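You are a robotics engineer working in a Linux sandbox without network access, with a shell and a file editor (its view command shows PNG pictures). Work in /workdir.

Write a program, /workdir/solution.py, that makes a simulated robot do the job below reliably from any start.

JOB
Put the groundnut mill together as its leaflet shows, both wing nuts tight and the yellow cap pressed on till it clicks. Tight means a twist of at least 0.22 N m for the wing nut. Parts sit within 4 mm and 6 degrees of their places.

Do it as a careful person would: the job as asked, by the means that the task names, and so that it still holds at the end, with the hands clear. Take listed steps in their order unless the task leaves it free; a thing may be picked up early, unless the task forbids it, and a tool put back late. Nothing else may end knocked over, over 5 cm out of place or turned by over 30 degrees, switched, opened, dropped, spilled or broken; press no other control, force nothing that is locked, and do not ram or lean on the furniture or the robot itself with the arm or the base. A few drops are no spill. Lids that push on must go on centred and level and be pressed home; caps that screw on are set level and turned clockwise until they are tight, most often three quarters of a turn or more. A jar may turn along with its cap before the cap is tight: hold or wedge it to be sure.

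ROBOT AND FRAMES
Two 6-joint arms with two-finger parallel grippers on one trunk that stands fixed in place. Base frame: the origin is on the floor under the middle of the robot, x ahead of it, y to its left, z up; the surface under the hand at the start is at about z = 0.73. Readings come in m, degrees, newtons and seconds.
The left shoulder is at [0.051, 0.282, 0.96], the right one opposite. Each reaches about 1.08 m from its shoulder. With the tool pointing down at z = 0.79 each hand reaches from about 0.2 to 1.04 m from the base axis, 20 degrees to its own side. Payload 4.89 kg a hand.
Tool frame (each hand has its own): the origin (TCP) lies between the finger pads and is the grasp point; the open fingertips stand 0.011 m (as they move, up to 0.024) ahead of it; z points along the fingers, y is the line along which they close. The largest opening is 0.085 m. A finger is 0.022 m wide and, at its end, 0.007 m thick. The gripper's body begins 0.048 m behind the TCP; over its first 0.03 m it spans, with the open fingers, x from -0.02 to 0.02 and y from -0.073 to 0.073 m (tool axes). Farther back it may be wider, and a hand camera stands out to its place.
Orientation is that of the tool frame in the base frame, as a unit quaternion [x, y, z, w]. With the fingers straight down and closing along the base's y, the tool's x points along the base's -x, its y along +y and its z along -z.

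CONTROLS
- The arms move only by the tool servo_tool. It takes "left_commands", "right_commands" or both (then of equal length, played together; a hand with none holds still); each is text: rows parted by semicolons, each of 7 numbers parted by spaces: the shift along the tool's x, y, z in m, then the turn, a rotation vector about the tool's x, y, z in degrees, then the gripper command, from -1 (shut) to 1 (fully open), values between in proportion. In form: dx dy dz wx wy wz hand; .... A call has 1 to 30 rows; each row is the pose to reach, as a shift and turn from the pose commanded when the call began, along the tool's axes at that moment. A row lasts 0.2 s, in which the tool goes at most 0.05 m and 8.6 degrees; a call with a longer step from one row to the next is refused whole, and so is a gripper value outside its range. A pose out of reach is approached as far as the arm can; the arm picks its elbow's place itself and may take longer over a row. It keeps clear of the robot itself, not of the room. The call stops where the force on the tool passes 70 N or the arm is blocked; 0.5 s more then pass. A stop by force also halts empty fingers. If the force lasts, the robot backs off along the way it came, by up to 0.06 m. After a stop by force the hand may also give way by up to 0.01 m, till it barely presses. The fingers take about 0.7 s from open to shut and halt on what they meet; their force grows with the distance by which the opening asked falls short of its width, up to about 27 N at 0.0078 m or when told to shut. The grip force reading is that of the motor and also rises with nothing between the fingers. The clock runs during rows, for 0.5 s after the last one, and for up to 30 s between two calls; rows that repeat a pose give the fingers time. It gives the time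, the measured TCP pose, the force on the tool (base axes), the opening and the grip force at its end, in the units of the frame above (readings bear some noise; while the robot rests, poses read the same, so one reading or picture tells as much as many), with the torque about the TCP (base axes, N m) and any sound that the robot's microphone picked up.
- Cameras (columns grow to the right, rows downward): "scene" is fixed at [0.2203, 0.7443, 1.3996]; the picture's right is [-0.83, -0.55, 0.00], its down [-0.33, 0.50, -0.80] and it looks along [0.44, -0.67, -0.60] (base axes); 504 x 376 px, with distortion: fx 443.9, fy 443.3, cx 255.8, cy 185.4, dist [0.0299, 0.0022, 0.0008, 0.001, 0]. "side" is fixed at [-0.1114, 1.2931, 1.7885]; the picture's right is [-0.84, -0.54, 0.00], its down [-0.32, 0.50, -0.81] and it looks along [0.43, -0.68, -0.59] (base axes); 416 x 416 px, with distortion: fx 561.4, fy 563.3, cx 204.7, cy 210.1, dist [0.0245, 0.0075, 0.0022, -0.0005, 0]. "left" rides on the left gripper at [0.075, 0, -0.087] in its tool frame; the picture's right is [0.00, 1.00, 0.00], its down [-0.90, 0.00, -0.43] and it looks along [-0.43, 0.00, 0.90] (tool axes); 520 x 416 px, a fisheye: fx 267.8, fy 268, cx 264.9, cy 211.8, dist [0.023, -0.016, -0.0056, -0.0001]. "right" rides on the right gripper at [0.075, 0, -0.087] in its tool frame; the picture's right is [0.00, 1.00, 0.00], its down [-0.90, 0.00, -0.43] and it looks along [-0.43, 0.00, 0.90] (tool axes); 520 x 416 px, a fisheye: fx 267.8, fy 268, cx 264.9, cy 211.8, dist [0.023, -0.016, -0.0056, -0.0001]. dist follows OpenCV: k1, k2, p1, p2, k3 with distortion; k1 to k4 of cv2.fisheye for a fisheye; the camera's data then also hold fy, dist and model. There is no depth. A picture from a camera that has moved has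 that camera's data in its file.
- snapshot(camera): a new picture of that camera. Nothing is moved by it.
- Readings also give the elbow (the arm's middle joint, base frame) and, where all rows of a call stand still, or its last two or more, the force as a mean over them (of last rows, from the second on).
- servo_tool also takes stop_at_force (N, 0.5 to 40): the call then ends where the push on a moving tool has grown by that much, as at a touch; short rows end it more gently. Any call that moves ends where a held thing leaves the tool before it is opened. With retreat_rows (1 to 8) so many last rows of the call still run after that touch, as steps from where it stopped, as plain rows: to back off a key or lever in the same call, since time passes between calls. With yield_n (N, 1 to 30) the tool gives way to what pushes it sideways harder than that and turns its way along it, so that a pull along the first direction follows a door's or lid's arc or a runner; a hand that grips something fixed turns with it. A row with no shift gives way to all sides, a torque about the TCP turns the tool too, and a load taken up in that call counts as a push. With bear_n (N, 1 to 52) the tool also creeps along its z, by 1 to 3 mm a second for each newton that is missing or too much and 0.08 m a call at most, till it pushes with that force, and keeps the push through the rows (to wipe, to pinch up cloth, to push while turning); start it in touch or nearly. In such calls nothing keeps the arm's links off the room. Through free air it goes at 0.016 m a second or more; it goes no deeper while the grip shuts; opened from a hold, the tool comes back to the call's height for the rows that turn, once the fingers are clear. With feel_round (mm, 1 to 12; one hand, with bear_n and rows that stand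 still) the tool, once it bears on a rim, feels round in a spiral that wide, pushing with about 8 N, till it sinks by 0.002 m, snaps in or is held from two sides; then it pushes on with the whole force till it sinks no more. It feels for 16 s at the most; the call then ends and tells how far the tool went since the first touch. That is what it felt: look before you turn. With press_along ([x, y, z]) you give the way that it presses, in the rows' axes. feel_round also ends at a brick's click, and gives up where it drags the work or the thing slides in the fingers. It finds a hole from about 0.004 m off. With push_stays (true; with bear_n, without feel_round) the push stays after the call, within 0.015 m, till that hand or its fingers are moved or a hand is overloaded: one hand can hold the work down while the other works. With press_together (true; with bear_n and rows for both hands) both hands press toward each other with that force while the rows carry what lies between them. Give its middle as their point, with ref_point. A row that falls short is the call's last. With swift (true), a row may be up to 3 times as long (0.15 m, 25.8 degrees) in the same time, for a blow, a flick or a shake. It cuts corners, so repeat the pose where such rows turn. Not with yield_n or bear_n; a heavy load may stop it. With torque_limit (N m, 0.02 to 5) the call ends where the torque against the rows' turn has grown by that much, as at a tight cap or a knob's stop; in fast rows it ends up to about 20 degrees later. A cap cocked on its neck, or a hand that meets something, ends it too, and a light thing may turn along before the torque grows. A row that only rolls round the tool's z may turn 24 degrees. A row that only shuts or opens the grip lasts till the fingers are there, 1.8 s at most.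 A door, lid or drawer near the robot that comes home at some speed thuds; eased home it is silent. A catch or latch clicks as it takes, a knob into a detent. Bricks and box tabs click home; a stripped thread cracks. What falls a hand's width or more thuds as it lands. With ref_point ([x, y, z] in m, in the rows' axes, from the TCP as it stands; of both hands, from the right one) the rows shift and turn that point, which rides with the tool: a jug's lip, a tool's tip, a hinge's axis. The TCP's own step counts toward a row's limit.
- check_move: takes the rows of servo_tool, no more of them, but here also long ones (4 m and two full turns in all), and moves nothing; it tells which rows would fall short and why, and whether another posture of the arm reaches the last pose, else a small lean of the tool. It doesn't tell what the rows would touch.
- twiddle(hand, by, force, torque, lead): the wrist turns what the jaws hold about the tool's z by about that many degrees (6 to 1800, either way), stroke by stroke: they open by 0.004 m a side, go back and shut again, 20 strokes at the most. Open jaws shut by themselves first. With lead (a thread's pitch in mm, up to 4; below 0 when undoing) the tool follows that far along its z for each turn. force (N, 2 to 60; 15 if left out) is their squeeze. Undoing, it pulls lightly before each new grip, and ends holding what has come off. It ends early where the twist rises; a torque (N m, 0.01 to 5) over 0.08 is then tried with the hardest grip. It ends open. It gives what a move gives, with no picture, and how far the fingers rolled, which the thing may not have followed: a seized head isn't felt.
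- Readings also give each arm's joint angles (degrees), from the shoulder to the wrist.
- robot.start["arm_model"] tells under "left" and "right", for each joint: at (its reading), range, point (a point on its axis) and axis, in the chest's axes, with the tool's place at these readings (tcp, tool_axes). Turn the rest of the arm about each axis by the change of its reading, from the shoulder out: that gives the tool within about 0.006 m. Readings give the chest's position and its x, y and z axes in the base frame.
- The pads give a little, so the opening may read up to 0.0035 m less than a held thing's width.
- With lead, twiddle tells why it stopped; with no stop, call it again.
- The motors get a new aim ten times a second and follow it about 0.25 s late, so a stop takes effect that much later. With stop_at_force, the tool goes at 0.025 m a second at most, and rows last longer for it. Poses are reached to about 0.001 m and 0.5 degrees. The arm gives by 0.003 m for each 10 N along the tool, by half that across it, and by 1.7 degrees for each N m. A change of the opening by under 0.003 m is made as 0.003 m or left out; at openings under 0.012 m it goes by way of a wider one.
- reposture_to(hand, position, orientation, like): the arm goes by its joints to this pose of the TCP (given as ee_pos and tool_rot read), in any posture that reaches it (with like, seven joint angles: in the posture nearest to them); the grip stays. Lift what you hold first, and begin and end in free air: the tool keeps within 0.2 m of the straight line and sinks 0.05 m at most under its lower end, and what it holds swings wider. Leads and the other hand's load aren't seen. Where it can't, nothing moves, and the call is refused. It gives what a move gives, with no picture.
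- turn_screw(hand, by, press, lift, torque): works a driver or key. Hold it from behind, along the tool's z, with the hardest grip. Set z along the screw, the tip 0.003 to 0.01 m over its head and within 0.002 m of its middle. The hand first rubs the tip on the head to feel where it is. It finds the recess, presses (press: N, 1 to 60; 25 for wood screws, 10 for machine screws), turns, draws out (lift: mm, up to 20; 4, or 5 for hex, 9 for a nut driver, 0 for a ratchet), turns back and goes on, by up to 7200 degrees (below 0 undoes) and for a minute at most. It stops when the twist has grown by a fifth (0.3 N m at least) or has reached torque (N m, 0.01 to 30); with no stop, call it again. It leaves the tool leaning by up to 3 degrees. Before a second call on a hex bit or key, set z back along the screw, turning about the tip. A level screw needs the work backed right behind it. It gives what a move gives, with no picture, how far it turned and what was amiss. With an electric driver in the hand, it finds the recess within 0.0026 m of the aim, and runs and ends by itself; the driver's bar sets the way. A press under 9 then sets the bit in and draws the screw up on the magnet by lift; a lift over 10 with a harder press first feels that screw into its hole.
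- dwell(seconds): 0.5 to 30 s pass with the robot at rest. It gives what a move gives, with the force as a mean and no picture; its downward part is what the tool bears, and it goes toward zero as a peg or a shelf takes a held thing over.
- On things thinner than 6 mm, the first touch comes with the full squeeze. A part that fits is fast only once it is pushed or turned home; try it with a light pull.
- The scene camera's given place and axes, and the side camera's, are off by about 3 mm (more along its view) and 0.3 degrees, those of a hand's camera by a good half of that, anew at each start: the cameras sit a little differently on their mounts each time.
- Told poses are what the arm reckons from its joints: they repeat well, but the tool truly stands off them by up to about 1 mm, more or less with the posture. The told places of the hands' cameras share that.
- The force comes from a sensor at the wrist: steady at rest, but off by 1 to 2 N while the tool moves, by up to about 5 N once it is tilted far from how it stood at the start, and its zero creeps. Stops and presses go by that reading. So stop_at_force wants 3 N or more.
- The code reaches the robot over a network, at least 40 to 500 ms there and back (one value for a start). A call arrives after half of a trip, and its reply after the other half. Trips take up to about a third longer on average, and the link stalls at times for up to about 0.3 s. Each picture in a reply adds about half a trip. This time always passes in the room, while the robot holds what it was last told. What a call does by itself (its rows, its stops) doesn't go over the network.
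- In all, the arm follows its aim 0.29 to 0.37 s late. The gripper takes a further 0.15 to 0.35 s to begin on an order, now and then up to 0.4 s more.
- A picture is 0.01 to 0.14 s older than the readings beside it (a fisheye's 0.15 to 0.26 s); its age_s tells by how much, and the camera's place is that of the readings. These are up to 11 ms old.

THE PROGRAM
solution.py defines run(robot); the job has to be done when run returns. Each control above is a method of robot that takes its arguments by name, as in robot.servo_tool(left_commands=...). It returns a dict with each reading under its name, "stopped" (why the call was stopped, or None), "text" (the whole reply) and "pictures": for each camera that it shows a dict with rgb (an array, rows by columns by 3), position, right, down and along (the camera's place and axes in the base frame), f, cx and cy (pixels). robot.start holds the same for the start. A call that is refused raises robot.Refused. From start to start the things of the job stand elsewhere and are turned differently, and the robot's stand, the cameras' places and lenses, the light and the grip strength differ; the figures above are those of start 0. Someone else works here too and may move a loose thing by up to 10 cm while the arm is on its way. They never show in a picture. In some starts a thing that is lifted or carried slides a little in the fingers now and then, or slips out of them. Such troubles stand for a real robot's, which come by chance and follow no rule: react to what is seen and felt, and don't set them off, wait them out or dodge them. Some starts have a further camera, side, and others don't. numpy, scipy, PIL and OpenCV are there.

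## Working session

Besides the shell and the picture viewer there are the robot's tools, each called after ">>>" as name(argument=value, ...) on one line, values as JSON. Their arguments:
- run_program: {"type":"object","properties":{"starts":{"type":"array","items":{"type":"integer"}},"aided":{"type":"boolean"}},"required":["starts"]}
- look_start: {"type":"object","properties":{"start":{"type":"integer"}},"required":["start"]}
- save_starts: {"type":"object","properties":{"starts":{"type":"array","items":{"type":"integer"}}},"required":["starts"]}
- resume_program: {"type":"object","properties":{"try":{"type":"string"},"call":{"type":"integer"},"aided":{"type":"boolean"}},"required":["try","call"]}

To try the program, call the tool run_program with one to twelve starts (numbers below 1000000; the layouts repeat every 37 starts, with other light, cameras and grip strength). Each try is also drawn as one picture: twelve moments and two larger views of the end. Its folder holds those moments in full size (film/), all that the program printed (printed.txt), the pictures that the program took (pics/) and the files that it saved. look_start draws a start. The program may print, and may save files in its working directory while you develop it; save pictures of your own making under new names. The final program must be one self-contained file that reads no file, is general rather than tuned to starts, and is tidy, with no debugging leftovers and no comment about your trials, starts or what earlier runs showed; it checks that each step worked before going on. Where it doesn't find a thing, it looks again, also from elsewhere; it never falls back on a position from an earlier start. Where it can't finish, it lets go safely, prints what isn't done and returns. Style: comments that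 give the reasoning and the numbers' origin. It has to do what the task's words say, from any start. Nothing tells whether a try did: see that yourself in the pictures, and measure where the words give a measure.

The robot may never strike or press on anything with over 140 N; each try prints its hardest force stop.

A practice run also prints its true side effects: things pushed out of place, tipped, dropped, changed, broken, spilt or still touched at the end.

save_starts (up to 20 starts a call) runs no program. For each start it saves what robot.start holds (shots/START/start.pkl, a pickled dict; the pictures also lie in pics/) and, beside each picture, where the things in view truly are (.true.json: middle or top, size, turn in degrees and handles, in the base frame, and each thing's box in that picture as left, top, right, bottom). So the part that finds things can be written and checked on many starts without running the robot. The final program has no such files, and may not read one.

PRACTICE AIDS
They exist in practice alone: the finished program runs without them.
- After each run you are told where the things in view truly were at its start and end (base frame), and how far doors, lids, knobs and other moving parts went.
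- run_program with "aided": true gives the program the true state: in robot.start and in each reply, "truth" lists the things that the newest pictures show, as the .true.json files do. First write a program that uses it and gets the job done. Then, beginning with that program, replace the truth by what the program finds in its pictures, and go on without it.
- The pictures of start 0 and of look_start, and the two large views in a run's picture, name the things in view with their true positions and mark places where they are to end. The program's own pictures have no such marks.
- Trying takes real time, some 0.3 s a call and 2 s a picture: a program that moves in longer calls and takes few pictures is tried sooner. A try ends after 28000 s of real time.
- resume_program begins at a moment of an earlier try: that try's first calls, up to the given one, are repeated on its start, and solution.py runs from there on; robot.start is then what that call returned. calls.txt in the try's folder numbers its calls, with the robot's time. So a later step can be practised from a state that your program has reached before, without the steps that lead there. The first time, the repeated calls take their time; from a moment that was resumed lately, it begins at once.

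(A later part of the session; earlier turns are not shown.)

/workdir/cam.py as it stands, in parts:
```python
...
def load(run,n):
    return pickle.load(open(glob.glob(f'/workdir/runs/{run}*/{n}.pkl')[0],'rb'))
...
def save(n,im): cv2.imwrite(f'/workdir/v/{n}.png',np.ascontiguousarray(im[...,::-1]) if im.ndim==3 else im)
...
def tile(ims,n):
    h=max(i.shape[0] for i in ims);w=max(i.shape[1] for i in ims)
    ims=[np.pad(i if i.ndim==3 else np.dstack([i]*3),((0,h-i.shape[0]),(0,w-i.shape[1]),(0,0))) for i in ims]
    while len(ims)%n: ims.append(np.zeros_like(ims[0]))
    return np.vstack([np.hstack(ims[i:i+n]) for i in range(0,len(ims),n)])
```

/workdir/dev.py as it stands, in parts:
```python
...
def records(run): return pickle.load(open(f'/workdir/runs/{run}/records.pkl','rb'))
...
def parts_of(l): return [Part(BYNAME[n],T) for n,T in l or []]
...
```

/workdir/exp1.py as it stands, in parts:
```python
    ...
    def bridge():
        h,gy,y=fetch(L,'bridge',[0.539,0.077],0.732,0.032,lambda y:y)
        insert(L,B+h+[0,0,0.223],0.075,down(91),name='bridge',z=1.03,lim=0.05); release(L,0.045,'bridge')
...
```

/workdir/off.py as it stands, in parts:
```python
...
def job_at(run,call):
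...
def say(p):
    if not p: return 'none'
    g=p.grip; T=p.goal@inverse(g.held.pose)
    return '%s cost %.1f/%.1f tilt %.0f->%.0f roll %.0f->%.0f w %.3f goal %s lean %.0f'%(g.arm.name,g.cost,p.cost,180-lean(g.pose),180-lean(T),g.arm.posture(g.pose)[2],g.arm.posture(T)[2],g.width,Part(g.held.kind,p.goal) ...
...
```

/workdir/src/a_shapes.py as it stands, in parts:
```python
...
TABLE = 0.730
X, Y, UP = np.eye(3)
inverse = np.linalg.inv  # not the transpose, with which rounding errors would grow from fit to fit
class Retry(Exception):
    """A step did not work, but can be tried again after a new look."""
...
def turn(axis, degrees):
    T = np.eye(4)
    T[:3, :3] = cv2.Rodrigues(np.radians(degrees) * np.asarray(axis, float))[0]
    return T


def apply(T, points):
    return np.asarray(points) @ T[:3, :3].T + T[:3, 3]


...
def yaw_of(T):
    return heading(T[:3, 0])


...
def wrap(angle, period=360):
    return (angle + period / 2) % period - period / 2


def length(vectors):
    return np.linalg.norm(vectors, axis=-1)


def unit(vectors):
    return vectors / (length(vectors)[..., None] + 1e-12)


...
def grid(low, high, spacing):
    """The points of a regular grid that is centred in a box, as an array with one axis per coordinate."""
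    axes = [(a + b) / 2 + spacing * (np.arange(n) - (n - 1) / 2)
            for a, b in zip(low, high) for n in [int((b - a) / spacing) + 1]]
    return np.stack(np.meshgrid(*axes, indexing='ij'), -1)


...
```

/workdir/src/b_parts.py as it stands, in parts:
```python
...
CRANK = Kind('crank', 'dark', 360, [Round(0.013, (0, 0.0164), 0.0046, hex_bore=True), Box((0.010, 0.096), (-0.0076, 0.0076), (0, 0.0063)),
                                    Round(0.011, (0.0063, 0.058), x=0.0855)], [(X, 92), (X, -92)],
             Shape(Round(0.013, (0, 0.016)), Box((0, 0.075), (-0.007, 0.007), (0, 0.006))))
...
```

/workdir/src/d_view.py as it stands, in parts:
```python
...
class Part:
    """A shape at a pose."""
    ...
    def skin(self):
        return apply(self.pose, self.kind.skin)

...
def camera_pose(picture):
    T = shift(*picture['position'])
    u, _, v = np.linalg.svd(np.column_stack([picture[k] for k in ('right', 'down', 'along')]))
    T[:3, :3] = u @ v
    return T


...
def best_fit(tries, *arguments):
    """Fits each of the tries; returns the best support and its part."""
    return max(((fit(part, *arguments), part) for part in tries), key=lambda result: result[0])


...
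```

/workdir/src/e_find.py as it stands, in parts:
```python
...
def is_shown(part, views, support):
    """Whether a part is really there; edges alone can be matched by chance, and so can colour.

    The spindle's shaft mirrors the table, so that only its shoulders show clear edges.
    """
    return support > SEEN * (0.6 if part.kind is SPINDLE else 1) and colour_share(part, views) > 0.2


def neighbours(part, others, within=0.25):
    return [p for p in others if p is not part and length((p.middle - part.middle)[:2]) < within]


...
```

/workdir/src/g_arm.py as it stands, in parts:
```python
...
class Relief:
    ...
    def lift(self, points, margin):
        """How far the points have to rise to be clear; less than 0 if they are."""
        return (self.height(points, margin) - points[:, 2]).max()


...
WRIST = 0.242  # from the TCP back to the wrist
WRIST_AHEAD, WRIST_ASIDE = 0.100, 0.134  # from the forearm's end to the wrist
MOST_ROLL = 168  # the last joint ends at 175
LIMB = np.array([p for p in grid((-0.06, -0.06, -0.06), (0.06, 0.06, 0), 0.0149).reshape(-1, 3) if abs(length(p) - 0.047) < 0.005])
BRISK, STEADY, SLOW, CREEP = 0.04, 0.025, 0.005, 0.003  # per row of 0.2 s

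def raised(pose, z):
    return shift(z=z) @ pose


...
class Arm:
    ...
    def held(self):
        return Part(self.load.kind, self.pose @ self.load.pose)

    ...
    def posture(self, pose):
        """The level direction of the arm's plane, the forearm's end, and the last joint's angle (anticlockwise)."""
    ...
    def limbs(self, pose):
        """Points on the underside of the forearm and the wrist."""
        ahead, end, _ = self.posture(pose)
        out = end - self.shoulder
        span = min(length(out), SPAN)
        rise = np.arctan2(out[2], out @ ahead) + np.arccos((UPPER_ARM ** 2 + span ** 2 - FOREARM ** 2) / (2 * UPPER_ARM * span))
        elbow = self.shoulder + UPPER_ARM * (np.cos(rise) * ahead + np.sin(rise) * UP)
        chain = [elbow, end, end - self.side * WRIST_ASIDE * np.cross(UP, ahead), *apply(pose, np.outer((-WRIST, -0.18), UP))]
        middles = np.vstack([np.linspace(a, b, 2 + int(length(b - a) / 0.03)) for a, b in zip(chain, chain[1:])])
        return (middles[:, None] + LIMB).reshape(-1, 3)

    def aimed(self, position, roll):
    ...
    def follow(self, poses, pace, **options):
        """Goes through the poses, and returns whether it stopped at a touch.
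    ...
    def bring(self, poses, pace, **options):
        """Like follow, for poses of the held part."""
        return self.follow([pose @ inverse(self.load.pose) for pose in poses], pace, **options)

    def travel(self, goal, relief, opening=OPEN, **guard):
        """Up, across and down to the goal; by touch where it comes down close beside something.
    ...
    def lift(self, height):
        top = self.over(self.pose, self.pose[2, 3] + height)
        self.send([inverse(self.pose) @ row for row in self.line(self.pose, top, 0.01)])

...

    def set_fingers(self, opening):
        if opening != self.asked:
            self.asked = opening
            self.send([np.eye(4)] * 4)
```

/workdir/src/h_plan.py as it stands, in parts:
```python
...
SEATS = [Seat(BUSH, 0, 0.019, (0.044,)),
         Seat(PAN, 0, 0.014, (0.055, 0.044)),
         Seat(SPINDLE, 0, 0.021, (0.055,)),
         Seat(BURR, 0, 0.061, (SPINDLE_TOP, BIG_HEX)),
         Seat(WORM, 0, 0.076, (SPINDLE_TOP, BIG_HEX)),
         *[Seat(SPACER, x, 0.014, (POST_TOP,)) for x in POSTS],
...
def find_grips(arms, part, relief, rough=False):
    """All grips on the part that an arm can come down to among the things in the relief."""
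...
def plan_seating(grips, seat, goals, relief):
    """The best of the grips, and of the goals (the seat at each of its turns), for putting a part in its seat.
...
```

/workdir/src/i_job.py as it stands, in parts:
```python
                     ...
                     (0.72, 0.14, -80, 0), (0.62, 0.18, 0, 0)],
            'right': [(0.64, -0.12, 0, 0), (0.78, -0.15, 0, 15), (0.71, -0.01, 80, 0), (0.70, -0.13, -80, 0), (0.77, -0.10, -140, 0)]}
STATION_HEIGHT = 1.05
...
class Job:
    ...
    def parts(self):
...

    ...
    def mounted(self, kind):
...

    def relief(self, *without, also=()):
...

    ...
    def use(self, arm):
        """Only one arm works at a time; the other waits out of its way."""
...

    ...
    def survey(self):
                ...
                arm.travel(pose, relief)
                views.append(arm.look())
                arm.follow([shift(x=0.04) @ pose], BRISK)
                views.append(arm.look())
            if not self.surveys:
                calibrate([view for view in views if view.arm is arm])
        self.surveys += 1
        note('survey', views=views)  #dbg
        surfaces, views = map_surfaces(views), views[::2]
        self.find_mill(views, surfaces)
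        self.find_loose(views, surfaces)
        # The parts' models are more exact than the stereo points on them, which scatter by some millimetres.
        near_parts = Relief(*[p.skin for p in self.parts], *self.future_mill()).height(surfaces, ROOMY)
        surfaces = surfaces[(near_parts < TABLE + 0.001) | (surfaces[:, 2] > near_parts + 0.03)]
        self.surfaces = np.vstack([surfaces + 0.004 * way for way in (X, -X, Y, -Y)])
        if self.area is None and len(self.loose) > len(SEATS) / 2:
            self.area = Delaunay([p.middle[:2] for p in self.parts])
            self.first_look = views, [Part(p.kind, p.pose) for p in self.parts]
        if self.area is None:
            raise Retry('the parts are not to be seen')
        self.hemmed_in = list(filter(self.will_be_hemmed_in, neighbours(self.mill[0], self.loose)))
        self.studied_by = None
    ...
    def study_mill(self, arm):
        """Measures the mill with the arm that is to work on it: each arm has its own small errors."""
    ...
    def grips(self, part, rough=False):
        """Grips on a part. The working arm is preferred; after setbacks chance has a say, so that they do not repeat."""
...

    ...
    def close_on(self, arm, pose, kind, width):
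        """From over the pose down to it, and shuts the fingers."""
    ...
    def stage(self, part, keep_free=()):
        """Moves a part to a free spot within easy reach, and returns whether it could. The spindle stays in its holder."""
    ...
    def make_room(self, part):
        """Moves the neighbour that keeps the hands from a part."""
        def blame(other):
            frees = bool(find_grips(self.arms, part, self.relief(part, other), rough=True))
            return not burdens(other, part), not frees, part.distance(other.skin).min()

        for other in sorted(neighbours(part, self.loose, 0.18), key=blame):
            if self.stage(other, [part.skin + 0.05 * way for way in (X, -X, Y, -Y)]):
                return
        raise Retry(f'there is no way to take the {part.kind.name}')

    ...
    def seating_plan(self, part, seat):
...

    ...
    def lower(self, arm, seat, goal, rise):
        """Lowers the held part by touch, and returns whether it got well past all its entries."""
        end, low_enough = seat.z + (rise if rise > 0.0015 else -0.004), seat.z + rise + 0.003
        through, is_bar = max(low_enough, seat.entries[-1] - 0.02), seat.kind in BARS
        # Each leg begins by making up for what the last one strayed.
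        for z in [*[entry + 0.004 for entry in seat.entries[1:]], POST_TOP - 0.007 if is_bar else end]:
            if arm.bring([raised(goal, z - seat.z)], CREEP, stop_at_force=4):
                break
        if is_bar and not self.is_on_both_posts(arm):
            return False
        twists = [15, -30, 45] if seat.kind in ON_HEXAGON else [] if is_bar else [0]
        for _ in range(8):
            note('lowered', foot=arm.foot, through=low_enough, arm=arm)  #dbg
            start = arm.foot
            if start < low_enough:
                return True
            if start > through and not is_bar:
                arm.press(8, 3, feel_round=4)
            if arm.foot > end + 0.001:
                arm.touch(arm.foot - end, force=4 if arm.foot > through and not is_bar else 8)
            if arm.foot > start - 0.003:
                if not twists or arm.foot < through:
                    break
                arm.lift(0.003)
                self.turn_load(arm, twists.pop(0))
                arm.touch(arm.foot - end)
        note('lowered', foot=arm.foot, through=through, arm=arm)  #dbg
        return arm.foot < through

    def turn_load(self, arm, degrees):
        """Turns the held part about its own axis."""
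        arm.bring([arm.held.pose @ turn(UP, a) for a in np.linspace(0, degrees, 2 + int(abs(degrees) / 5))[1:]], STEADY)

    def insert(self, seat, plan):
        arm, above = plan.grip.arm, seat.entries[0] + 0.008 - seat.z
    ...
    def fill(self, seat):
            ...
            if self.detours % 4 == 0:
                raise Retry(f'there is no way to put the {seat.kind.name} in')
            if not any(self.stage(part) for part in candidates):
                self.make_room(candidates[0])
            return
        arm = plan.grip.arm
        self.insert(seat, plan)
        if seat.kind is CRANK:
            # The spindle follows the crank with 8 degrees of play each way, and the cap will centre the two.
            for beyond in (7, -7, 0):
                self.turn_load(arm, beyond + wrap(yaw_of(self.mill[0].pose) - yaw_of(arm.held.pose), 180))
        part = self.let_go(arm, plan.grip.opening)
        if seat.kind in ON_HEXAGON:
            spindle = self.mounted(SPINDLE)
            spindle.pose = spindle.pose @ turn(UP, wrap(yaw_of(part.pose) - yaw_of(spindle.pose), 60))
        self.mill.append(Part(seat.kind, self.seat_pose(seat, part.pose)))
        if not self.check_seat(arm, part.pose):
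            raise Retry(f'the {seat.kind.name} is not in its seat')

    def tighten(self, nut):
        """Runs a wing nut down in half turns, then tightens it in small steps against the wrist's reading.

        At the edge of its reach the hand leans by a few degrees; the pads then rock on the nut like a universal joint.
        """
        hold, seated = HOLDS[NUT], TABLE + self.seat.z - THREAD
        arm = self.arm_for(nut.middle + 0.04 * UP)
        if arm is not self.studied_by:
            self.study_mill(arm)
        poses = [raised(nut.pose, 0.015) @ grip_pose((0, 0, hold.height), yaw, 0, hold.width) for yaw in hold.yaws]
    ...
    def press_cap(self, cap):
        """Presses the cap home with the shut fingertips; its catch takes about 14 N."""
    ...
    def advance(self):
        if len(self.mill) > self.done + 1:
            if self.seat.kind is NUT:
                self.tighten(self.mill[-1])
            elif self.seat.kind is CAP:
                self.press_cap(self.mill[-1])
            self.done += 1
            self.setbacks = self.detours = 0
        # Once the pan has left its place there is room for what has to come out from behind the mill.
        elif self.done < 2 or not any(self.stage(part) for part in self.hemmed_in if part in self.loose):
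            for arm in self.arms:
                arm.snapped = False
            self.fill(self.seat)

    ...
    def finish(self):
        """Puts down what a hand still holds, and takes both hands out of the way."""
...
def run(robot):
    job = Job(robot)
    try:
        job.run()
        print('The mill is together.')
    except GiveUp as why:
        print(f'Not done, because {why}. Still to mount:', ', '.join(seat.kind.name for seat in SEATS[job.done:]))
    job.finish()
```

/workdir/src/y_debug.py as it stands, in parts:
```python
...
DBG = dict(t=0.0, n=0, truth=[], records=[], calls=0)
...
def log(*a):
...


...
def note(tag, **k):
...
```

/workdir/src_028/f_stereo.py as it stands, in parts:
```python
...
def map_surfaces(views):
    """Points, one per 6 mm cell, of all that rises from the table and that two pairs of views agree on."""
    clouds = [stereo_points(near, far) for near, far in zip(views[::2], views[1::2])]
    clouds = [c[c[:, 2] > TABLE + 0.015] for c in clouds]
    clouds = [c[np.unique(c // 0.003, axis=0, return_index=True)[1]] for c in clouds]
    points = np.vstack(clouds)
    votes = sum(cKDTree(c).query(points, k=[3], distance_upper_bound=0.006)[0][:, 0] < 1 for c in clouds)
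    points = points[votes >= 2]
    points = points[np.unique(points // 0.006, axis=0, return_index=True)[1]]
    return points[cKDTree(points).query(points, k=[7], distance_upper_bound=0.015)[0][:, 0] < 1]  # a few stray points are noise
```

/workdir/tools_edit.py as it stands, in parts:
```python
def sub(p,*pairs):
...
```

```bash
cd /workdir && cat src/d_view.py dev.py | cut -c1-220
```

```text
# --------------------------------------------------------------------------------------- pictures

class Part:
    """A shape at a pose."""

    def __init__(self, kind, pose):
        self.kind, self.pose = kind, pose
        self.studied = False  # seen from close by

    @property
    def middle(self):
        return apply(self.pose, (self.kind.low + self.kind.high) / 2)

    @property
    def skin(self):
        return apply(self.pose, self.kind.skin)

    def distance(self, points):
        return self.kind.distance(apply(inverse(self.pose), points))

    def hides(self, points, eye):
        back = inverse(self.pose)
        return self.kind.hides(apply(back, points), apply(back, eye))


def camera_pose(picture):
    T = shift(*picture['position'])
    u, _, v = np.linalg.svd(np.column_stack([picture[k] for k in ('right', 'down', 'along')]))
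    T[:3, :3] = u @ v
    return T


def sample(image, pixels):
    """The image's values at pixels (an array of rows by columns by 2); 0 outside it."""
    return cv2.remap(image, pixels.astype(np.float32), None, cv2.INTER_LINEAR)


COLOURS = ('red', 'blue', 'yellow', 'dark', 'steel')


class View:
    """A picture from a hand camera."""

    def __init__(self, picture, arm):
        self.arm = arm
        self.focal, self.centre = np.array([picture['f'], picture['fy']]), np.array([picture['cx'], picture['cy']])
        self.bend = np.r_[picture['dist'][3::-1], 1]
        self.hand = Part(gripper(arm.opening), arm.pose)
        self.rgb = cv2.GaussianBlur(picture['rgb'].astype(np.float32), (0, 0), 0.6)

    @property
    def pose(self):
        """Taken from the tool's reading, not the picture's own: then what that reading is off by cancels in a grip."""
        return self.hand.pose @ self.arm.mount

    @property
    def eye(self):
        return self.pose[:3, 3]

    def project(self, points):
        p = apply(inverse(self.pose), points)
        r = length(p[..., :2]) + 1e-12
        angle = np.minimum(np.arctan2(r, p[..., 2]), 1.4)
        return self.centre + self.focal * p[..., :2] * (angle * np.polyval(self.bend, angle ** 2) / r)[..., None]

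    def shows(self, pixels):
        """The fisheye's picture is a circle of about 1.04 rad, cut by the sensor's sides."""
        size = np.array(self.rgb.shape[1::-1])
        return (length((pixels - self.centre) / self.focal) < 1.0) & np.all((pixels > 4) & (pixels < size - 5), axis=-1)

    def unscreened(self):
        """1 at the pixels that show the room, 0 at the fingers and outside the lens's circle."""
        rows, columns = self.rgb.shape[:2]
        pixels = np.stack(np.meshgrid(np.arange(2, columns, 4), np.arange(2, rows, 4)), -1)
        angles = (pixels - self.centre) / self.focal
        rays = np.dstack([angles * np.sinc(length(angles) / np.pi)[..., None], np.cos(length(angles))])
        screened = self.hand.hides(apply(self.pose, 0.25 * rays.reshape(-1, 3)), self.eye).reshape(rays.shape[:2])
        free = ndimage.binary_erosion(~screened, iterations=2, border_value=1) & self.shows(pixels)
        return cv2.resize(free.astype(np.float32), (columns, rows), interpolation=cv2.INTER_NEAREST)

    def colours(self):
        """How well each pixel matches each of COLOURS (0 to 1), and last whether it shows the room.

        Light and colour cast change, so colours are taken relative to the table's wood in the same picture.
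        """
        table = self.project(grid((0.58, -0.1, TABLE), (0.92, 0.45, TABLE), 0.006)[:, :, 0])
        seen = sample(self.unscreened, table) > 0.5
        if seen.sum() > 300:
            self.arm.wood = np.median(sample(self.rgb, table)[seen], axis=0)
        r, g, b = np.moveaxis(np.log((self.rgb + 8) / (self.arm.wood + 8)), -1, 0)
        light, cool = (r + g + b) / 3, b - r

        def ramp(value, zero, one):
            return np.clip((value - zero) / (one - zero), 0, 1)

        # Each ramp spans the gap between the wood, with its shadows, and the parts of that colour.
        blue = ramp(cool, 0.7, 1.0)
        match = {'red': ramp(r - g, 0.2, 0.4), 'blue': blue,
                 'yellow': ramp(g - b - np.maximum(r - g, 0) / 2, 0.12, 0.3),
                 'dark': ramp(cool - 0.6 * light, 0.25, 0.5) * ramp(light, 0.15, -0.1) * (1 - blue),
                 'steel': ramp(cool, 0.12, 0.28) * ramp(light, -0.7, -0.4) * (1 - blue)}
        return np.dstack([match[c] for c in COLOURS] + [np.ones_like(r)]).astype(np.float32) * self.unscreened[..., None]

    def past(self, parts):
        """A copy that tells nothing about what lies behind the parts."""
        free = np.ones_like(self.unscreened)
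        for part in parts:
            cv2.fillConvexPoly(free, cv2.convexHull(self.project(part.skin).astype(np.int32)), 0)
        view = copy.copy(self)
        view.unscreened, view.colours = self.unscreened * free, self.colours * free[..., None]
        return view


STEP = 0.5  # px between the samples across an edge
CLEAR_EDGE = 8.0  # grey levels per px: well over wood grain and noise, well under a part's outline
SEEN = 0.2  # least share of a part's edges that the pictures show where the part really is


class Edges:
    """A part's visible edges in some views, with how sharply each picture changes across them."""

    def __init__(self, part, views, others=(), reach=3.0):
        self.offsets = np.arange(-reach, reach + STEP / 2, STEP)
        self.none = np.empty((0, 3)), np.empty((0, 3)), np.empty((0, len(self.offsets)))
        self.points, self.slopes, self.profiles = map(np.vstack, zip(self.none, *[self.read(part, view, others) for view in views]))

    def read(self, part, view, others):
        eye = apply(inverse(part.pose), view.eye)
        local, directions = part.kind.edges(eye)
        points, directions = apply(part.pose, local), directions @ part.pose[:3, :3].T
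        pixels = view.project(points)
        along = view.project(points + 1e-4 * directions) - pixels
        k = np.flatnonzero(view.shows(pixels) & (length(along) * length(points - view.eye) > 1e-4 * 0.3 * view.focal[0]))
        for screen in (view.hand, part, *others):
            k = k[~screen.hides(points[k], view.eye)]
        if not len(k):
            return self.none
        points, pixels, along = points[k], pixels[k], unit(along[k])
        across = along[:, ::-1] * (1, -1)
        slopes = np.stack([((view.project(points + 1e-4 * e) - pixels) * across).sum(1) / 1e-4 for e in np.eye(3)], 1)
        line = pixels[:, None] + self.offsets[:, None] * across[:, None]

        def change(way):
            return length(sample(view.rgb, line + 0.7 * way[:, None]) - sample(view.rgb, line - 0.7 * way[:, None])) / 2.4

        # An edge that runs another way than the model's changes the picture along the model's edge, too.
        return points, slopes, np.maximum(change(across) - 0.7 * change(along), 0)

    def motion(self, frame):
        """px that each edge moves across itself per metre and radian of a step in the given frame."""
        axes = frame[:3, :3]
        return np.hstack([self.slopes @ axes, np.cross(self.points - frame[:3, 3], self.slopes) @ axes])

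    def peaks(self):
        """For each edge the offset (px) of the nearest sharp change in the picture, and its weight (0 to 1)."""
        p = self.profiles
        before, at, after = p[:, :-2], p[:, 1:-1], p[:, 2:]
        weight = at ** 2 / (at ** 2 + CLEAR_EDGE ** 2) * ((at > before) & (at >= after))
        k = np.argmax(weight * np.exp(-self.offsets[1:-1] ** 2 / 4), axis=1)
        before, at, after, weight = (a[np.arange(len(k)), k] for a in (before, at, after, weight))
        return self.offsets[1:-1][k] + STEP * (after - before) / np.maximum(4 * at - 2 * before - 2 * after, 1e-6) * (weight > 0), weight

    def support(self):
        """The share of the edges that the pictures show where the model has them."""
        offset, weight = self.peaks()
        return (weight * np.exp(-offset ** 2 / 2)).sum() / (len(weight) + 8)


def solve(motion, offset, weight):
    """Robust least squares for a step, in units of its expected size."""
    step = np.zeros(motion.shape[1])
    for tolerance in (2.0, 1.2, 0.8, 0.6):
        w = weight / (1 + ((motion @ step - offset) / tolerance) ** 2) ** 2
        step = np.linalg.solve(motion.T @ (w[:, None] * motion) + np.eye(len(step)), motion.T @ (w * offset))
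    return step


def search(edges, motion):
    """The step that puts most edges on sharp changes: random steps, drawn ever closer round the best."""
    random = np.random.default_rng(0)
    every = slice(None, None, 1 + len(motion) // 500)
    motion, profiles = motion[every], edges.profiles[every]
    profiles = profiles ** 2 / (profiles ** 2 + (1.5 * CLEAR_EDGE) ** 2)
    mean, spread = np.zeros(motion.shape[1]), np.eye(motion.shape[1])
    for blur in (1.5, 1.0, 0.6, 0.4):
        smooth = ndimage.gaussian_filter1d(profiles, blur / STEP, axis=1)
        steps = np.vstack([mean, random.multivariate_normal(mean, spread, 700)])
        k = np.clip(np.rint((steps @ motion.T - edges.offsets[0]) / STEP).astype(int), 0, len(edges.offsets) - 1)
        merit = smooth[np.arange(len(motion)), k].mean(1) - 0.002 * (steps ** 2).sum(1)
        best = steps[np.argsort(-merit)[:40]]
        mean, spread = best[:5].mean(0), np.cov(best.T) + 1e-4 * np.eye(len(mean))
    return mean


def fit(part, views, play, others=(), frame=None, wide=True):
    """Moves the part to where the views show its edges, and returns their support.

    play is the expected size of the shifts along, and the turns about, the axes of frame
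    (level axes at the part's middle, if none is given).
    """
    frame = shift(*part.middle) if frame is None else frame
    play = np.r_[play[:3], np.radians(play[3:])]
    free = np.flatnonzero(play)
    for stage in ('search', 'refine', 'refine')[not wide:]:
        edges = Edges(part, views, others, 12.0 if stage == 'search' else 3.0)
        if len(edges.points) < 12:
            return 0.0
        motion = (edges.motion(frame) * play)[:, free]
        step = np.zeros(6)
        step[free] = search(edges, motion) if stage == 'search' else solve(motion, *edges.peaks())
        moved = nudge(frame, step * play)
        part.pose, frame = moved @ inverse(frame) @ part.pose, moved
    return Edges(part, views, others).support()


def best_fit(tries, *arguments):
    """Fits each of the tries; returns the best support and its part."""
    return max(((fit(part, *arguments), part) for part in tries), key=lambda result: result[0])


def calibrate(views):
    """Corrects an arm's camera mount by where it sees its own open fingers, which are alike in all the views."""
    view = copy.copy(views[0])
    view.rgb, view.hand = np.median([v.rgb for v in views], axis=0), Part(FINGER_EDGES, view.hand.pose)
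    fingers = Part(FINGER_EDGES, view.hand.pose)
    if fit(fingers, [view], (0.002, 0.002, 0.002, 0, 0, 0), frame=view.pose) > SEEN:
        view.arm.mount = inverse(fingers.pose) @ view.pose
import sys,pickle,glob,time,json
def source(upto='x'):
    return ''.join(open(f).read() for f in sorted(glob.glob('/workdir/src/*.py')) if f.split('/')[-1][0]<=upto)
def note(*a,**k): pass
exec(compile(source(),'solution','exec'))
from cam import save,tile,load
np.set_printoptions(precision=4,suppress=True,linewidth=200)
KINDS={'mill base':BASE,'paste pan':PAN,'spindle bush':BUSH,'mill spindle':SPINDLE,'grinding burr':BURR,'feed worm':WORM,'post spacer':SPACER,'grinding plate':PLATE,'mill hopper':HOPPER,'mill bridge':BRIDGE,'wing nut':NU
def true_pose(t):
    k=KINDS[t['name']]; mid=(k.low+k.high)/2
    T=shift(*t['centre'])@turn(UP,t['yaw'])
    if t['tilt']>5: return T@turn(Y,t['tilt'])@shift(*-mid)
    T=T@shift(*-mid); T[2,3]=t['foot_top_z'][0]
    return T
def all_truth(ds):
    out={}
    for d in ds:
        for t in d['truth'] or []:
            if t['name'] in KINDS: out[(t['name'],tuple(t['centre']))]=t
    return list(out.values())
class FakeArm:
    def __init__(s,name):
        s.name=name; s.wood=np.array([165,125,108.]); s.opening=0.085; s.mount_error=np.eye(4)
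        s.mount=np.eye(4); a=unit(np.array([-0.4305,0,0.9026])); s.mount[:3,:3]=np.c_[Y,np.cross(a,Y),a]; s.mount[:3,3]=[0.0751,0,-0.0877]
def survey_data(start,run='023'):
    ds=[load(f'{run}_start{start}/'[:-1]+'','s%02d'%k) if 0 else pickle.load(open(f'/workdir/runs/{run}_start{start}/s%02d.pkl'%k,'rb')) for k in range(16)]
    arms=[FakeArm('left'),FakeArm('right')]
    views=[]
    for k,d in enumerate(ds):
        a=arms[k//8]; a.pose=shift(*d['p']); a.pose[:3,:3]=Rotation.from_quat(d['q']).as_matrix(); views.append(View(d['pic'],a))
    return views,all_truth(ds),arms
STARTS=[1,2,3,5,6,8,15,16,18,25,29,36]
def draw(parts,view,focus=None,size=400,gamma=1,others=()):
    pts=[]
    for p in parts:
        e=Edges(p,[view],others); 
        if len(e.points): pts.append(view.project(e.points))
    if not pts: return np.zeros((size,size,3),np.uint8)
    uv=np.vstack(pts); c=(uv.min(0)+uv.max(0))/2; half=max((uv.max(0)-uv.min(0)).max()/2+6,12)
    s=size/(2*half); M=np.array([[s,0,size/2-s*c[0]],[0,s,size/2-s*c[1]]])
    im=cv2.warpAffine(view.rgb,M,(size,size),flags=cv2.INTER_CUBIC); im=(255*(im.clip(0,255)/255)**gamma).astype(np.uint8)
    for u in uv@M[:,:2].T+M[:,2]: cv2.circle(im,tuple(np.round(u).astype(int)),1,(0,255,0),-1)
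    return np.ascontiguousarray(im[::-1,::-1])
ARMS={}
def view_of(run,n,error=None):
    d=pickle.load(open(f'/workdir/runs/{run}/v%03d.pkl'%n,'rb')); pic=d['pic']; pic['rgb']=cv2.imdecode(pic['rgb'],1)
    a=ARMS.setdefault((run,d['arm']),FakeArm(d['arm'])); a.pose=d['pose']; a.opening=d['opening']
    if 'mount' in d and error!='keep': a.mount=d['mount']
    v=View(pic,a); v.truth=d['truth']; v.id=n; return v
def records(run): return pickle.load(open(f'/workdir/runs/{run}/records.pkl','rb'))
BYNAME={k.name:k for k in [*KINDS.values(),HOLDER]}
def parts_of(l): return [Part(BYNAME[n],T) for n,T in l or []]
NAMES={k.name:n for n,k in KINDS.items()}
def truth_of(part,views):
    c=[t for v in views for t in v.truth if t['name']==NAMES.get(part.kind.name)]
    return min(c,key=lambda t:length(part.middle-t['centre'])) if c else None
def calibrate_run(run):
    V=[view_of(run,n,'keep') for n in range(1,21)]
    for name in ('left','right'): calibrate([v for v in V if v.arm.name==name])
```

```bash
cd /workdir && cat > t_k6.py <<'E'
from dev import *
import collections
rows=[]
for d in sorted(glob.glob('runs/033_*')+glob.glob('runs/02[89]_*')):
    R=[r for r in records(d[5:]) if r['tag']=='found']
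    if not R: continue
    first=parts_of(R[0]['mill'])+parts_of(R[0]['loose'])
    out=[]
    for r in R:
        S=r['surfaces']; S=S[:len(S)//4]-0.004*X
        P=np.vstack([p.skin[::5,:2] for p in parts_of(r['mill'])+parts_of(r['loose'])])
        near=(cKDTree(P).query(S[:,:2])[0]<0.04)&(S[:,2]<TABLE+0.06)
        t=cKDTree(S); k7=t.query(S,k=[7],distance_upper_bound=0.015)[0][:,0]<1
        k12=t.query(S,k=[14],distance_upper_bound=0.025)[0][:,0]<1
        out.append('%d/%d/%d'%(near.sum(),(near&k7).sum(),(near&k12).sum()))
    print(d[5:],len(S),k7.sum(),k12.sum(),' '.join(out))
E
python3 t_k6.py
```

```text
028_start10 12300 12282 12234 105/88/75 88/81/81 29/27/27
028_start11 10160 10117 9998 48/35/10 37/17/6 50/34/32
028_start12 14805 14749 14711 104/94/82 225/213/207 165/145/148 171/158/161 124/119/112 110/95/100 116/98/89 190/172/161 100/94/94 138/121/123 77/76/76 84/76/76 111/97/98 281/255/243 464/462/456 321/319/318 202/198/191
028_start17 12257 12232 12214 36/22/15 75/69/57 1/0/0 2/0/0
028_start19 11491 11477 11427 131/119/109 343/333/333 511/456/425 389/371/356 221/194/186 351/319/292 253/240/243 259/254/248
028_start33 10159 10107 10061 94/71/71 445/440/436 525/492/480 410/387/382 405/391/393 521/501/481 569/529/518 572/544/513
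028_start7 10117 10079 10036 38/12/15 0/0/0 0/0/0 27/15/7
028_start9 12082 12016 11921 76/55/57 137/133/133 178/161/159 24/10/10 28/14/0 13/7/7 27/5/0 19/18/18 49/29/1 115/95/60
029_start13 12475 12439 12423 300/286/287 344/335/319 582/577/575 722/706/710 508/503/502 678/666/667 823/808/803 724/709/713
029_start21 10713 10677 10624 62/48/43 37/23/25 31/14/12 60/47/44 63/39/40 38/30/17 70/49/51 28/16/14
029_start22 10951 10924 10875 278/250/250 702/697/691 577/572/572 130/114/114 125/114/105 124/116/116 124/116/116 108/108/108 37/37/37 30/29/29 56/56/56 75/74/74 115/109/112 64/64/64 53/53/53 64/63/64
029_start23 11771 11723 11699 380/351/336 359/354/326 274/263/253 258/247/238 280/279/279 253/238/238 26/21/22 8/8/0 0/0/0 0/0/0 1/0/0 0/0/0 2/0/0 6/0/0
029_start24 12012 11985 11921 102/86/88 125/108/99 91/82/84
029_start26 10660 10644 10608 260/229/237 106/93/93 127/127/127 0/0/0
033_start14 12542 12521 12485 20/8/0
033_start24 13647 13619 13553 113/107/101
033_start27 13627 13590 13519 252/215/200 115/100/103
033_start28 14333 14298 14244 85/59/51 17/15/15 26/8/8
033_start30 15170 15121 15054 101/77/79 175/152/152
033_start31 12808 12786 12776 85/77/77
033_start32 13279 13273 13198 93/79/54 82/74/65 0/0/0
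033_start35 14856 14821 14763 200/169/163 16/8/0 9/9/2
```

```bash
cd /workdir && rm -rf src_033 && cp -r src src_033 && cat > e1.py <<'E'
from tools_edit import sub
sub('f_stereo.py',
("""    points = points[np.unique(points // 0.006, axis=0, return_index=True)[1]]
    return points[cKDTree(points).query(points, k=[7], distance_upper_bound=0.015)[0][:, 0] < 1]  # a few stray points are noise
""","""    return points[np.unique(points // 0.006, axis=0, return_index=True)[1]]


def without_strays(points):
    \"\"\"Fewer than seven points together are noise.\"\"\"
    return points[cKDTree(points).query(points, k=[7], distance_upper_bound=0.015)[0][:, 0] < 1]
"""))
sub('g_arm.py',
("""LIMB = np.array([p for p in grid((-0.06, -0.06, -0.06), (0.06, 0.06, 0), 0.0149).reshape(-1, 3) if abs(length(p) - 0.047) < 0.005])
""","""LIMB_RADII = 0.06, 0.06, 0.058, 0.05, 0.047  # at the elbow, the forearm's end, the two wrist joints and the flange, by their pictures
BOWL = unit(np.array([p for p in grid((-4, -4, -4), (4, 4, 0), 1).reshape(-1, 3) if abs(length(p) - 3.2) < 0.35]))
"""),
("""        middles = np.vstack([np.linspace(a, b, 2 + int(length(b - a) / 0.03)) for a, b in zip(chain, chain[1:])])
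        return (middles[:, None] + LIMB).reshape(-1, 3)
""","""        pairs = itertools.pairwise(np.c_[chain, LIMB_RADII])
        balls = np.vstack([np.linspace(a, b, 2 + int(length(b - a) / 0.03)) for a, b in pairs])[:, None]
        return (balls[..., :3] + balls[..., 3:] * BOWL).reshape(-1, 3)
"""))
sub('i_job.py',
("(0.77, -0.10, -140, 0)","(0.755, -0.11, -140, 0)"),
("surfaces, views = map_surfaces(views), views[::2]","surfaces, views = without_strays(map_surfaces(views)), views[::2]"),
("surfaces = surfaces[(near_parts < TABLE + 0.001) | (surfaces[:, 2] > near_parts + 0.03)]","surfaces = without_strays(surfaces[(near_parts < TABLE + 0.001) | (surfaces[:, 2] > near_parts + 0.03)])"),
("""        for other in sorted(neighbours(part, self.loose, 0.18), key=blame):
            if self.stage(other, [part.skin + 0.05 * way for way in (X, -X, Y, -Y)]):
                return
""","""        if find_grips(self.arms, part, self.relief(*self.loose), rough=True):
            for other in sorted(neighbours(part, self.loose, 0.18), key=blame):
                if self.stage(other, [part.skin + 0.05 * way for way in (X, -X, Y, -Y)]):
                    return
"""),
("""                self.turn_load(arm, twists.pop(0))
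""","""                arm.swing(arm.held.pose, twists.pop(0))
"""),
("""    def turn_load(self, arm, degrees):
        \"\"\"Turns the held part about its own axis.\"\"\"
        arm.bring([arm.held.pose @ turn(UP, a) for a in np.linspace(0, degrees, 2 + int(abs(degrees) / 5))[1:]], STEADY)

""",""),
("""            # The spindle follows the crank with 8 degrees of play each way, and the cap will centre the two.
            for beyond in (7, -7, 0):
                self.turn_load(arm, beyond + wrap(yaw_of(self.mill[0].pose) - yaw_of(arm.held.pose), 180))
""","""            self.align_crank(arm, arm.held)
"""),
("""    def tighten(self, nut):
""","""    def askew(self, crank):
        return wrap(yaw_of(crank.pose) - yaw_of(self.mill[0].pose), 180)

    def align_crank(self, arm, crank):
        \"\"\"Turns the gripped crank along the bridge. The spindle follows with 8 degrees of play, which a swing to both sides evens out.\"\"\"
        arm.swing(crank.pose, *np.subtract((7, -7, 0), self.askew(crank)))

    def check_crank(self):
        \"\"\"The crank spins freely, so a brush can have turned it since it was put on. The fingers still reach its hub past the cap.\"\"\"
        crank = self.mounted(CRANK)
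        for _ in range(3):
            views = self.study_mill(self.active)
            tries = [Part(CRANK, crank.pose @ turn(UP, yaw)) for yaw in range(0, 360, 20)]
            support, seen = best_fit(tries, views, (0.0007, 0.0007, 0.0015, 0, 0, 6), neighbours(crank, self.mill), crank.pose)
            note('crank', part=seen, views=views, support=support, before=crank.pose, zero=float(self.askew(seen)))  #dbg
            if not is_shown(seen, views, support):
                break
            crank.pose = crank.pose @ turn(UP, yaw_of(seen.pose) - yaw_of(crank.pose))
            if abs(self.askew(crank)) < 3:
                return
            plan = plan_seating(self.grips(crank), SEATS[-2], [crank.pose @ turn(UP, -self.askew(crank))], self.relief(crank))
            if plan is None:
                break
            grip, arm = plan.grip, plan.grip.arm
            self.use(arm)
            arm.travel(raised(grip.pose, grip.hover), self.relief(), grip.opening)
            self.close_on(arm, grip.pose, CRANK, grip.width)
            self.align_crank(arm, crank)
            arm.set_fingers(grip.opening)
            arm.lift(grip.hover)
            crank.pose = plan.goal
        raise Retry('the crank does not stand along the bridge')

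    def tighten(self, nut):
"""),
("""                self.press_cap(self.mill[-1])
""","""                self.press_cap(self.mill[-1])
                self.check_crank()
"""),
("""    job.finish()
""","""    finally:
        job.finish()
"""))
sub('g_arm.py',
("""    def set_fingers(self, opening):
""","""    def swing(self, pivot, *angles):
        \"\"\"Turns about the z axis of the pivot, to each of the angles in turn.\"\"\"
        grip = inverse(pivot) @ self.pose
        for a, b in itertools.pairwise((0, *angles)):
            self.follow([pivot @ turn(UP, angle) @ grip for angle in np.linspace(a, b, 2 + int(abs(b - a) / 5))[1:]], STEADY)

    def set_fingers(self, opening):
"""))
E
python3 e1.py && python3 build.py && cat > t_k7.py <<'E'
from off import *
import sys
print(len(BOWL))
new=LIMB_RADII
n=0
for d in sorted(glob.glob('runs/033_*')+glob.glob('runs/028_start7')+glob.glob('runs/028_start33')):
    run=d[5:]; S=pickle.load(open(d+'/states.pkl','rb'))
    for call,s in S.items():
        if s['step']!='advance': continue
        job=job_at(run,call)
        if len(job.mill)>job.done+1 or job.setbacks>1: continue
        seat=job.seat; parts=[p for p in job.loose if p.kind is seat.kind]
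        res=[]
        for radii in ((0.047,)*5,new):
            globals()['LIMB_RADII']=radii; import dev; dev.LIMB_RADII=radii
            job.setbacks=0
            plans=[job.seating_plan(p,seat) for p in parts[:1]]
            res.append(plans[0] if plans else None)
        n+=1
        c=[p.cost if p else 99 for p in res]
        if abs(c[0]-c[1])>0.3: print(run,call,seat.kind.name,'|',say(res[0]),'|',say(res[1]),flush=True)
print(n)
E
timeout 570 python3 t_k7.py
```

```text
2167 lines
49Traceback (most recent call last):
  File "/workdir/t_k7.py", line 7, in <module>
    run=d[5:]; S=pickle.load(open(d+'/states.pkl','rb'))
                 ~~~~~~~~~~~^^^^^^^^^^^^^^^^^^^^^^^^^^^^
EOFError: Ran out of input
```

```bash
cd /workdir && ls -la runs/033_*/states.pkl runs/028_*/states.pkl; sed -i "s#+glob.glob('runs/028_start7')+glob.glob('runs/028_start33')##" t_k7.py && timeout 570 python3 t_k7.py
```

```text
-rw-r--r-- 1 agent agent 1197160 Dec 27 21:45 runs/028_start10/states.pkl
-rw-r--r-- 1 agent agent 1027912 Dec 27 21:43 runs/028_start11/states.pkl
-rw-r--r-- 1 agent agent 1140136 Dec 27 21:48 runs/028_start12/states.pkl
-rw-r--r-- 1 agent agent 1173640 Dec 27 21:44 runs/028_start17/states.pkl
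-rw-r--r-- 1 agent agent 1179880 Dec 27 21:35 runs/028_start19/states.pkl
-rw-r--r-- 1 agent agent  963016 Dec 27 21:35 runs/028_start33/states.pkl
-rw-r--r-- 1 agent agent  954184 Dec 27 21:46 runs/028_start7/states.pkl
-rw-r--r-- 1 agent agent 1141192 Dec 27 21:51 runs/028_start9/states.pkl
-rw-r--r-- 1 agent agent 1286844 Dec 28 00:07 runs/033_start14/states.pkl
-rw-r--r-- 1 agent agent 1391882 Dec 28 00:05 runs/033_start24/states.pkl
-rw-r--r-- 1 agent agent 2733989 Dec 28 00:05 runs/033_start27/states.pkl
-rw-r--r-- 1 agent agent 4173035 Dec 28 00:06 runs/033_start28/states.pkl
-rw-r--r-- 1 agent agent 3045209 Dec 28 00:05 runs/033_start30/states.pkl
-rw-r--r-- 1 agent agent 1311037 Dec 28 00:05 runs/033_start31/states.pkl
-rw-r--r-- 1 agent agent 3969624 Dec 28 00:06 runs/033_start32/states.pkl
-rw-r--r-- 1 agent agent 4293211 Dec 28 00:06 runs/033_start35/states.pkl
49
033_start24 326 wing nut | left cost 2.5/2.5 tilt 0->0 roll 119->116 w 0.016 goal [ 0.7471 -0.0037  0.9132] lean 0 | none
033_start32 473 wing nut | left cost 0.9/0.9 tilt 0->0 roll -126->-114 w 0.016 goal [ 0.7097 -0.0045  0.9132] lean 0 | right cost 2.0/2.1 tilt 0->0 roll -166->-115 w 0.016 goal [ 0.7097 -0.0045  0.9132] lean 0
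033_start32 571 wing nut | left cost 0.9/0.9 tilt 0->0 roll -126->-110 w 0.016 goal [0.7157 0.1314 0.9132] lean 0 | right cost 2.0/2.1 tilt 0->0 roll -166->-124 w 0.016 goal [0.7157 0.1314 0.9132] lean 0
033_start32 693 cap | left cost 0.0/0.0 tilt 0->0 roll 64->60 w 0.022 goal [0.7125 0.0627 0.9546] lean 0 | right cost 0.7/0.7 tilt 0->0 roll -12->-15 w 0.022 goal [0.7125 0.0627 0.9546] lean 0
138
```

```bash
cd /workdir && cat > t_k8.py <<'E'
from dev import *
from PIL import Image
class R: pass
ims=[]
fs=sorted(glob.glob('shots/*/start.pkl'))
k=0
for f in fs:
    s=pickle.load(open(f,'rb'))
    if 'side' not in s['pictures']: continue
    r=R(); r.start=s
    pic=s['pictures']['side']; im=cv2.resize(pic['rgb'],None,fx=2,fy=2,interpolation=cv2.INTER_CUBIC)
    C=camera_pose(pic); n=0
    for name in('left','right'):
        a=Arm(r,name); pose=a.pose; ahead,end,_=a.posture(pose)
        chain=[end,end-a.side*WRIST_ASIDE*np.cross(UP,ahead),*apply(pose,np.outer((-WRIST,-0.18),UP))]
        for c in chain:
            p=apply(inverse(C),c); u=2*(np.array([pic['cx'],pic['cy']])+pic['f']*p[:2]/p[2])+0.5
            n+= (0<u).all() and (u<832).all()
            for rad,col in((0.047,(0,255,0)),(0.06,(255,0,0))): cv2.circle(im,tuple(int(v) for v in u),int(2*pic['f']*rad/p[2]),col,1)
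    print(f,n)
    if n>=6: ims.append(im); k+=1
    if k==2: break
save('a',tile(ims,2))
E
python3 t_k8.py | tail
```

```text
shots/0/start.pkl 8
shots/1/start.pkl 4
shots/10/start.pkl 3
shots/11/start.pkl 5
shots/12/start.pkl 4
shots/13/start.pkl 3
shots/14/start.pkl 2
shots/15/start.pkl 8
```

View /workdir/v/a.png

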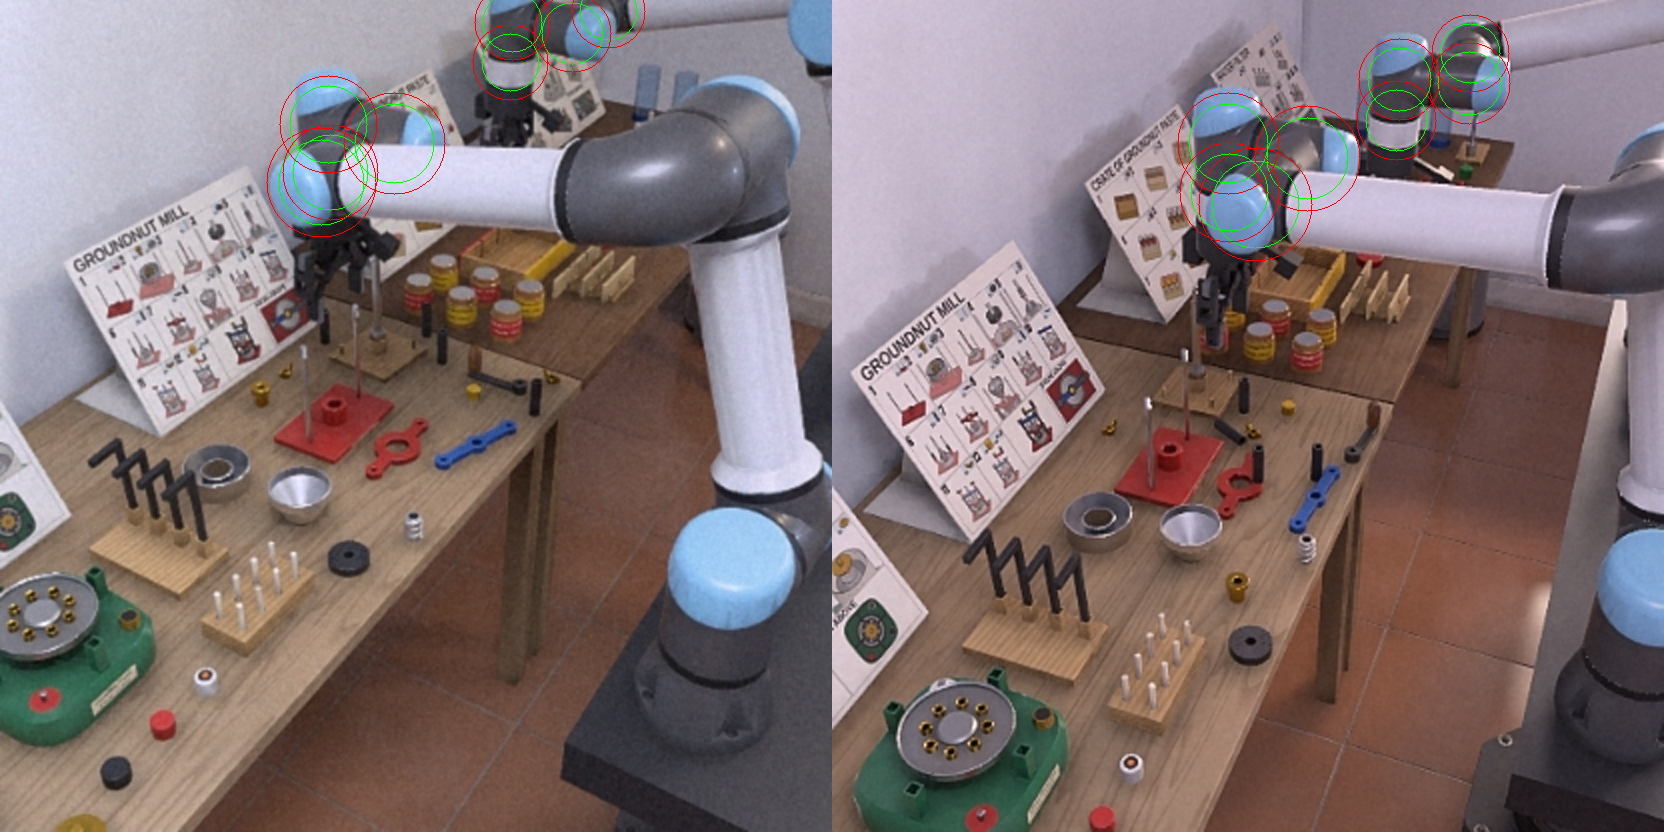

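```bash
cd /workdir && cat > p_crank.py <<'E'
LIMB_RADII = (0.047,) * 5
real_send = Arm.send
def spying_send(self, steps, **options):
    r = real_send(self, steps, **options)
    if DBG['t'] < 1590:
        reply = self.robot.snapshot(camera='scene')
        c = [t for t in reply.get('truth', []) if t['name'] == 'mill crank']
        log('SPY', c and (c[0]['yaw'], c[0]['tilt'], c[0]['centre']))
    return r
Arm.send = spying_send
E
python3 build.py resume 033_start32 693 patch p_crank.py
```

```text
2181 lines
```

>>> resume_program(try="runs/033_start32", call=693, aided=true)

```text
start 32: the program ran to its end; ended at 1656 s after 58 calls; force stops 0; side effects: none; picture: runs/034_start32/film.png
truly, at the start (base frame, m): mill base middle [0.713, 0.064, 0.823], turned -92.0 degrees; paste pan middle [0.789, 0.257, 0.747], turned -30.0 degrees; spindle bush middle [0.481, 0.367, 0.748], turned -62.0 degrees; mill spindle middle [0.805, -0.122, 0.843], turned -87.0 degrees; grinding burr middle [0.506, 0.233, 0.737], turned -127.0 degrees; feed worm middle [0.825, 0.129, 0.75], turned -114.0 degrees; post spacer middle [0.833, -0.218, 0.762], turned -103.0 degrees; post spacer middle [0.663, -0.201, 0.762], turned -83.0 degrees; post spacer middle [0.501, -0.131, 0.762], turned -50.0 degrees; post spacer middle [0.484, -0.192, 0.762], turned -114.0 degrees; grinding plate middle [0.556, 0.092, 0.736], turned -85.0 degrees; mill hopper middle [0.614, 0.336, 0.76], turned -95.0 degrees; mill bridge middle [0.475, 0.055, 0.736], turned 92.0 degrees; mill crank middle [0.55, -0.11, 0.759], turned -94.0 degrees; wing nut middle [0.479, -0.073, 0.739], turned 31.0 degrees; wing nut middle [0.812, 0.049, 0.739], turned 38.0 degrees
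truly, at the end (base frame, m): mill base middle [0.713, 0.064, 0.823], turned -93.0 degrees; paste pan middle [0.713, 0.063, 0.761], turned -47.0 degrees; spindle bush middle [0.713, 0.064, 0.767], turned -94.0 degrees; mill spindle middle [0.712, 0.064, 0.852], turned -93.0 degrees; grinding burr middle [0.712, 0.064, 0.799], turned -152.0 degrees; feed worm middle [0.712, 0.064, 0.826], turned -152.0 degrees; post spacer middle [0.716, 0.132, 0.853], turned -75.0 degrees; post spacer middle [0.71, -0.004, 0.776], turned -73.0 degrees; post spacer middle [0.715, 0.132, 0.776], turned -18.0 degrees; post spacer middle [0.71, -0.004, 0.853], turned -86.0 degrees; grinding plate middle [0.713, 0.064, 0.814], turned -93.0 degrees; mill hopper middle [0.713, 0.064, 0.841], turned -113.0 degrees; mill bridge middle [0.713, 0.064, 0.891], turned 87.0 degrees; mill crank middle [0.71, 0.021, 0.952], turned -93.0 degrees; wing nut middle [0.71, -0.004, 0.906], turned 14.0 degrees; wing nut middle [0.716, 0.132, 0.906], turned 27.0 degrees
The mill is together.
```

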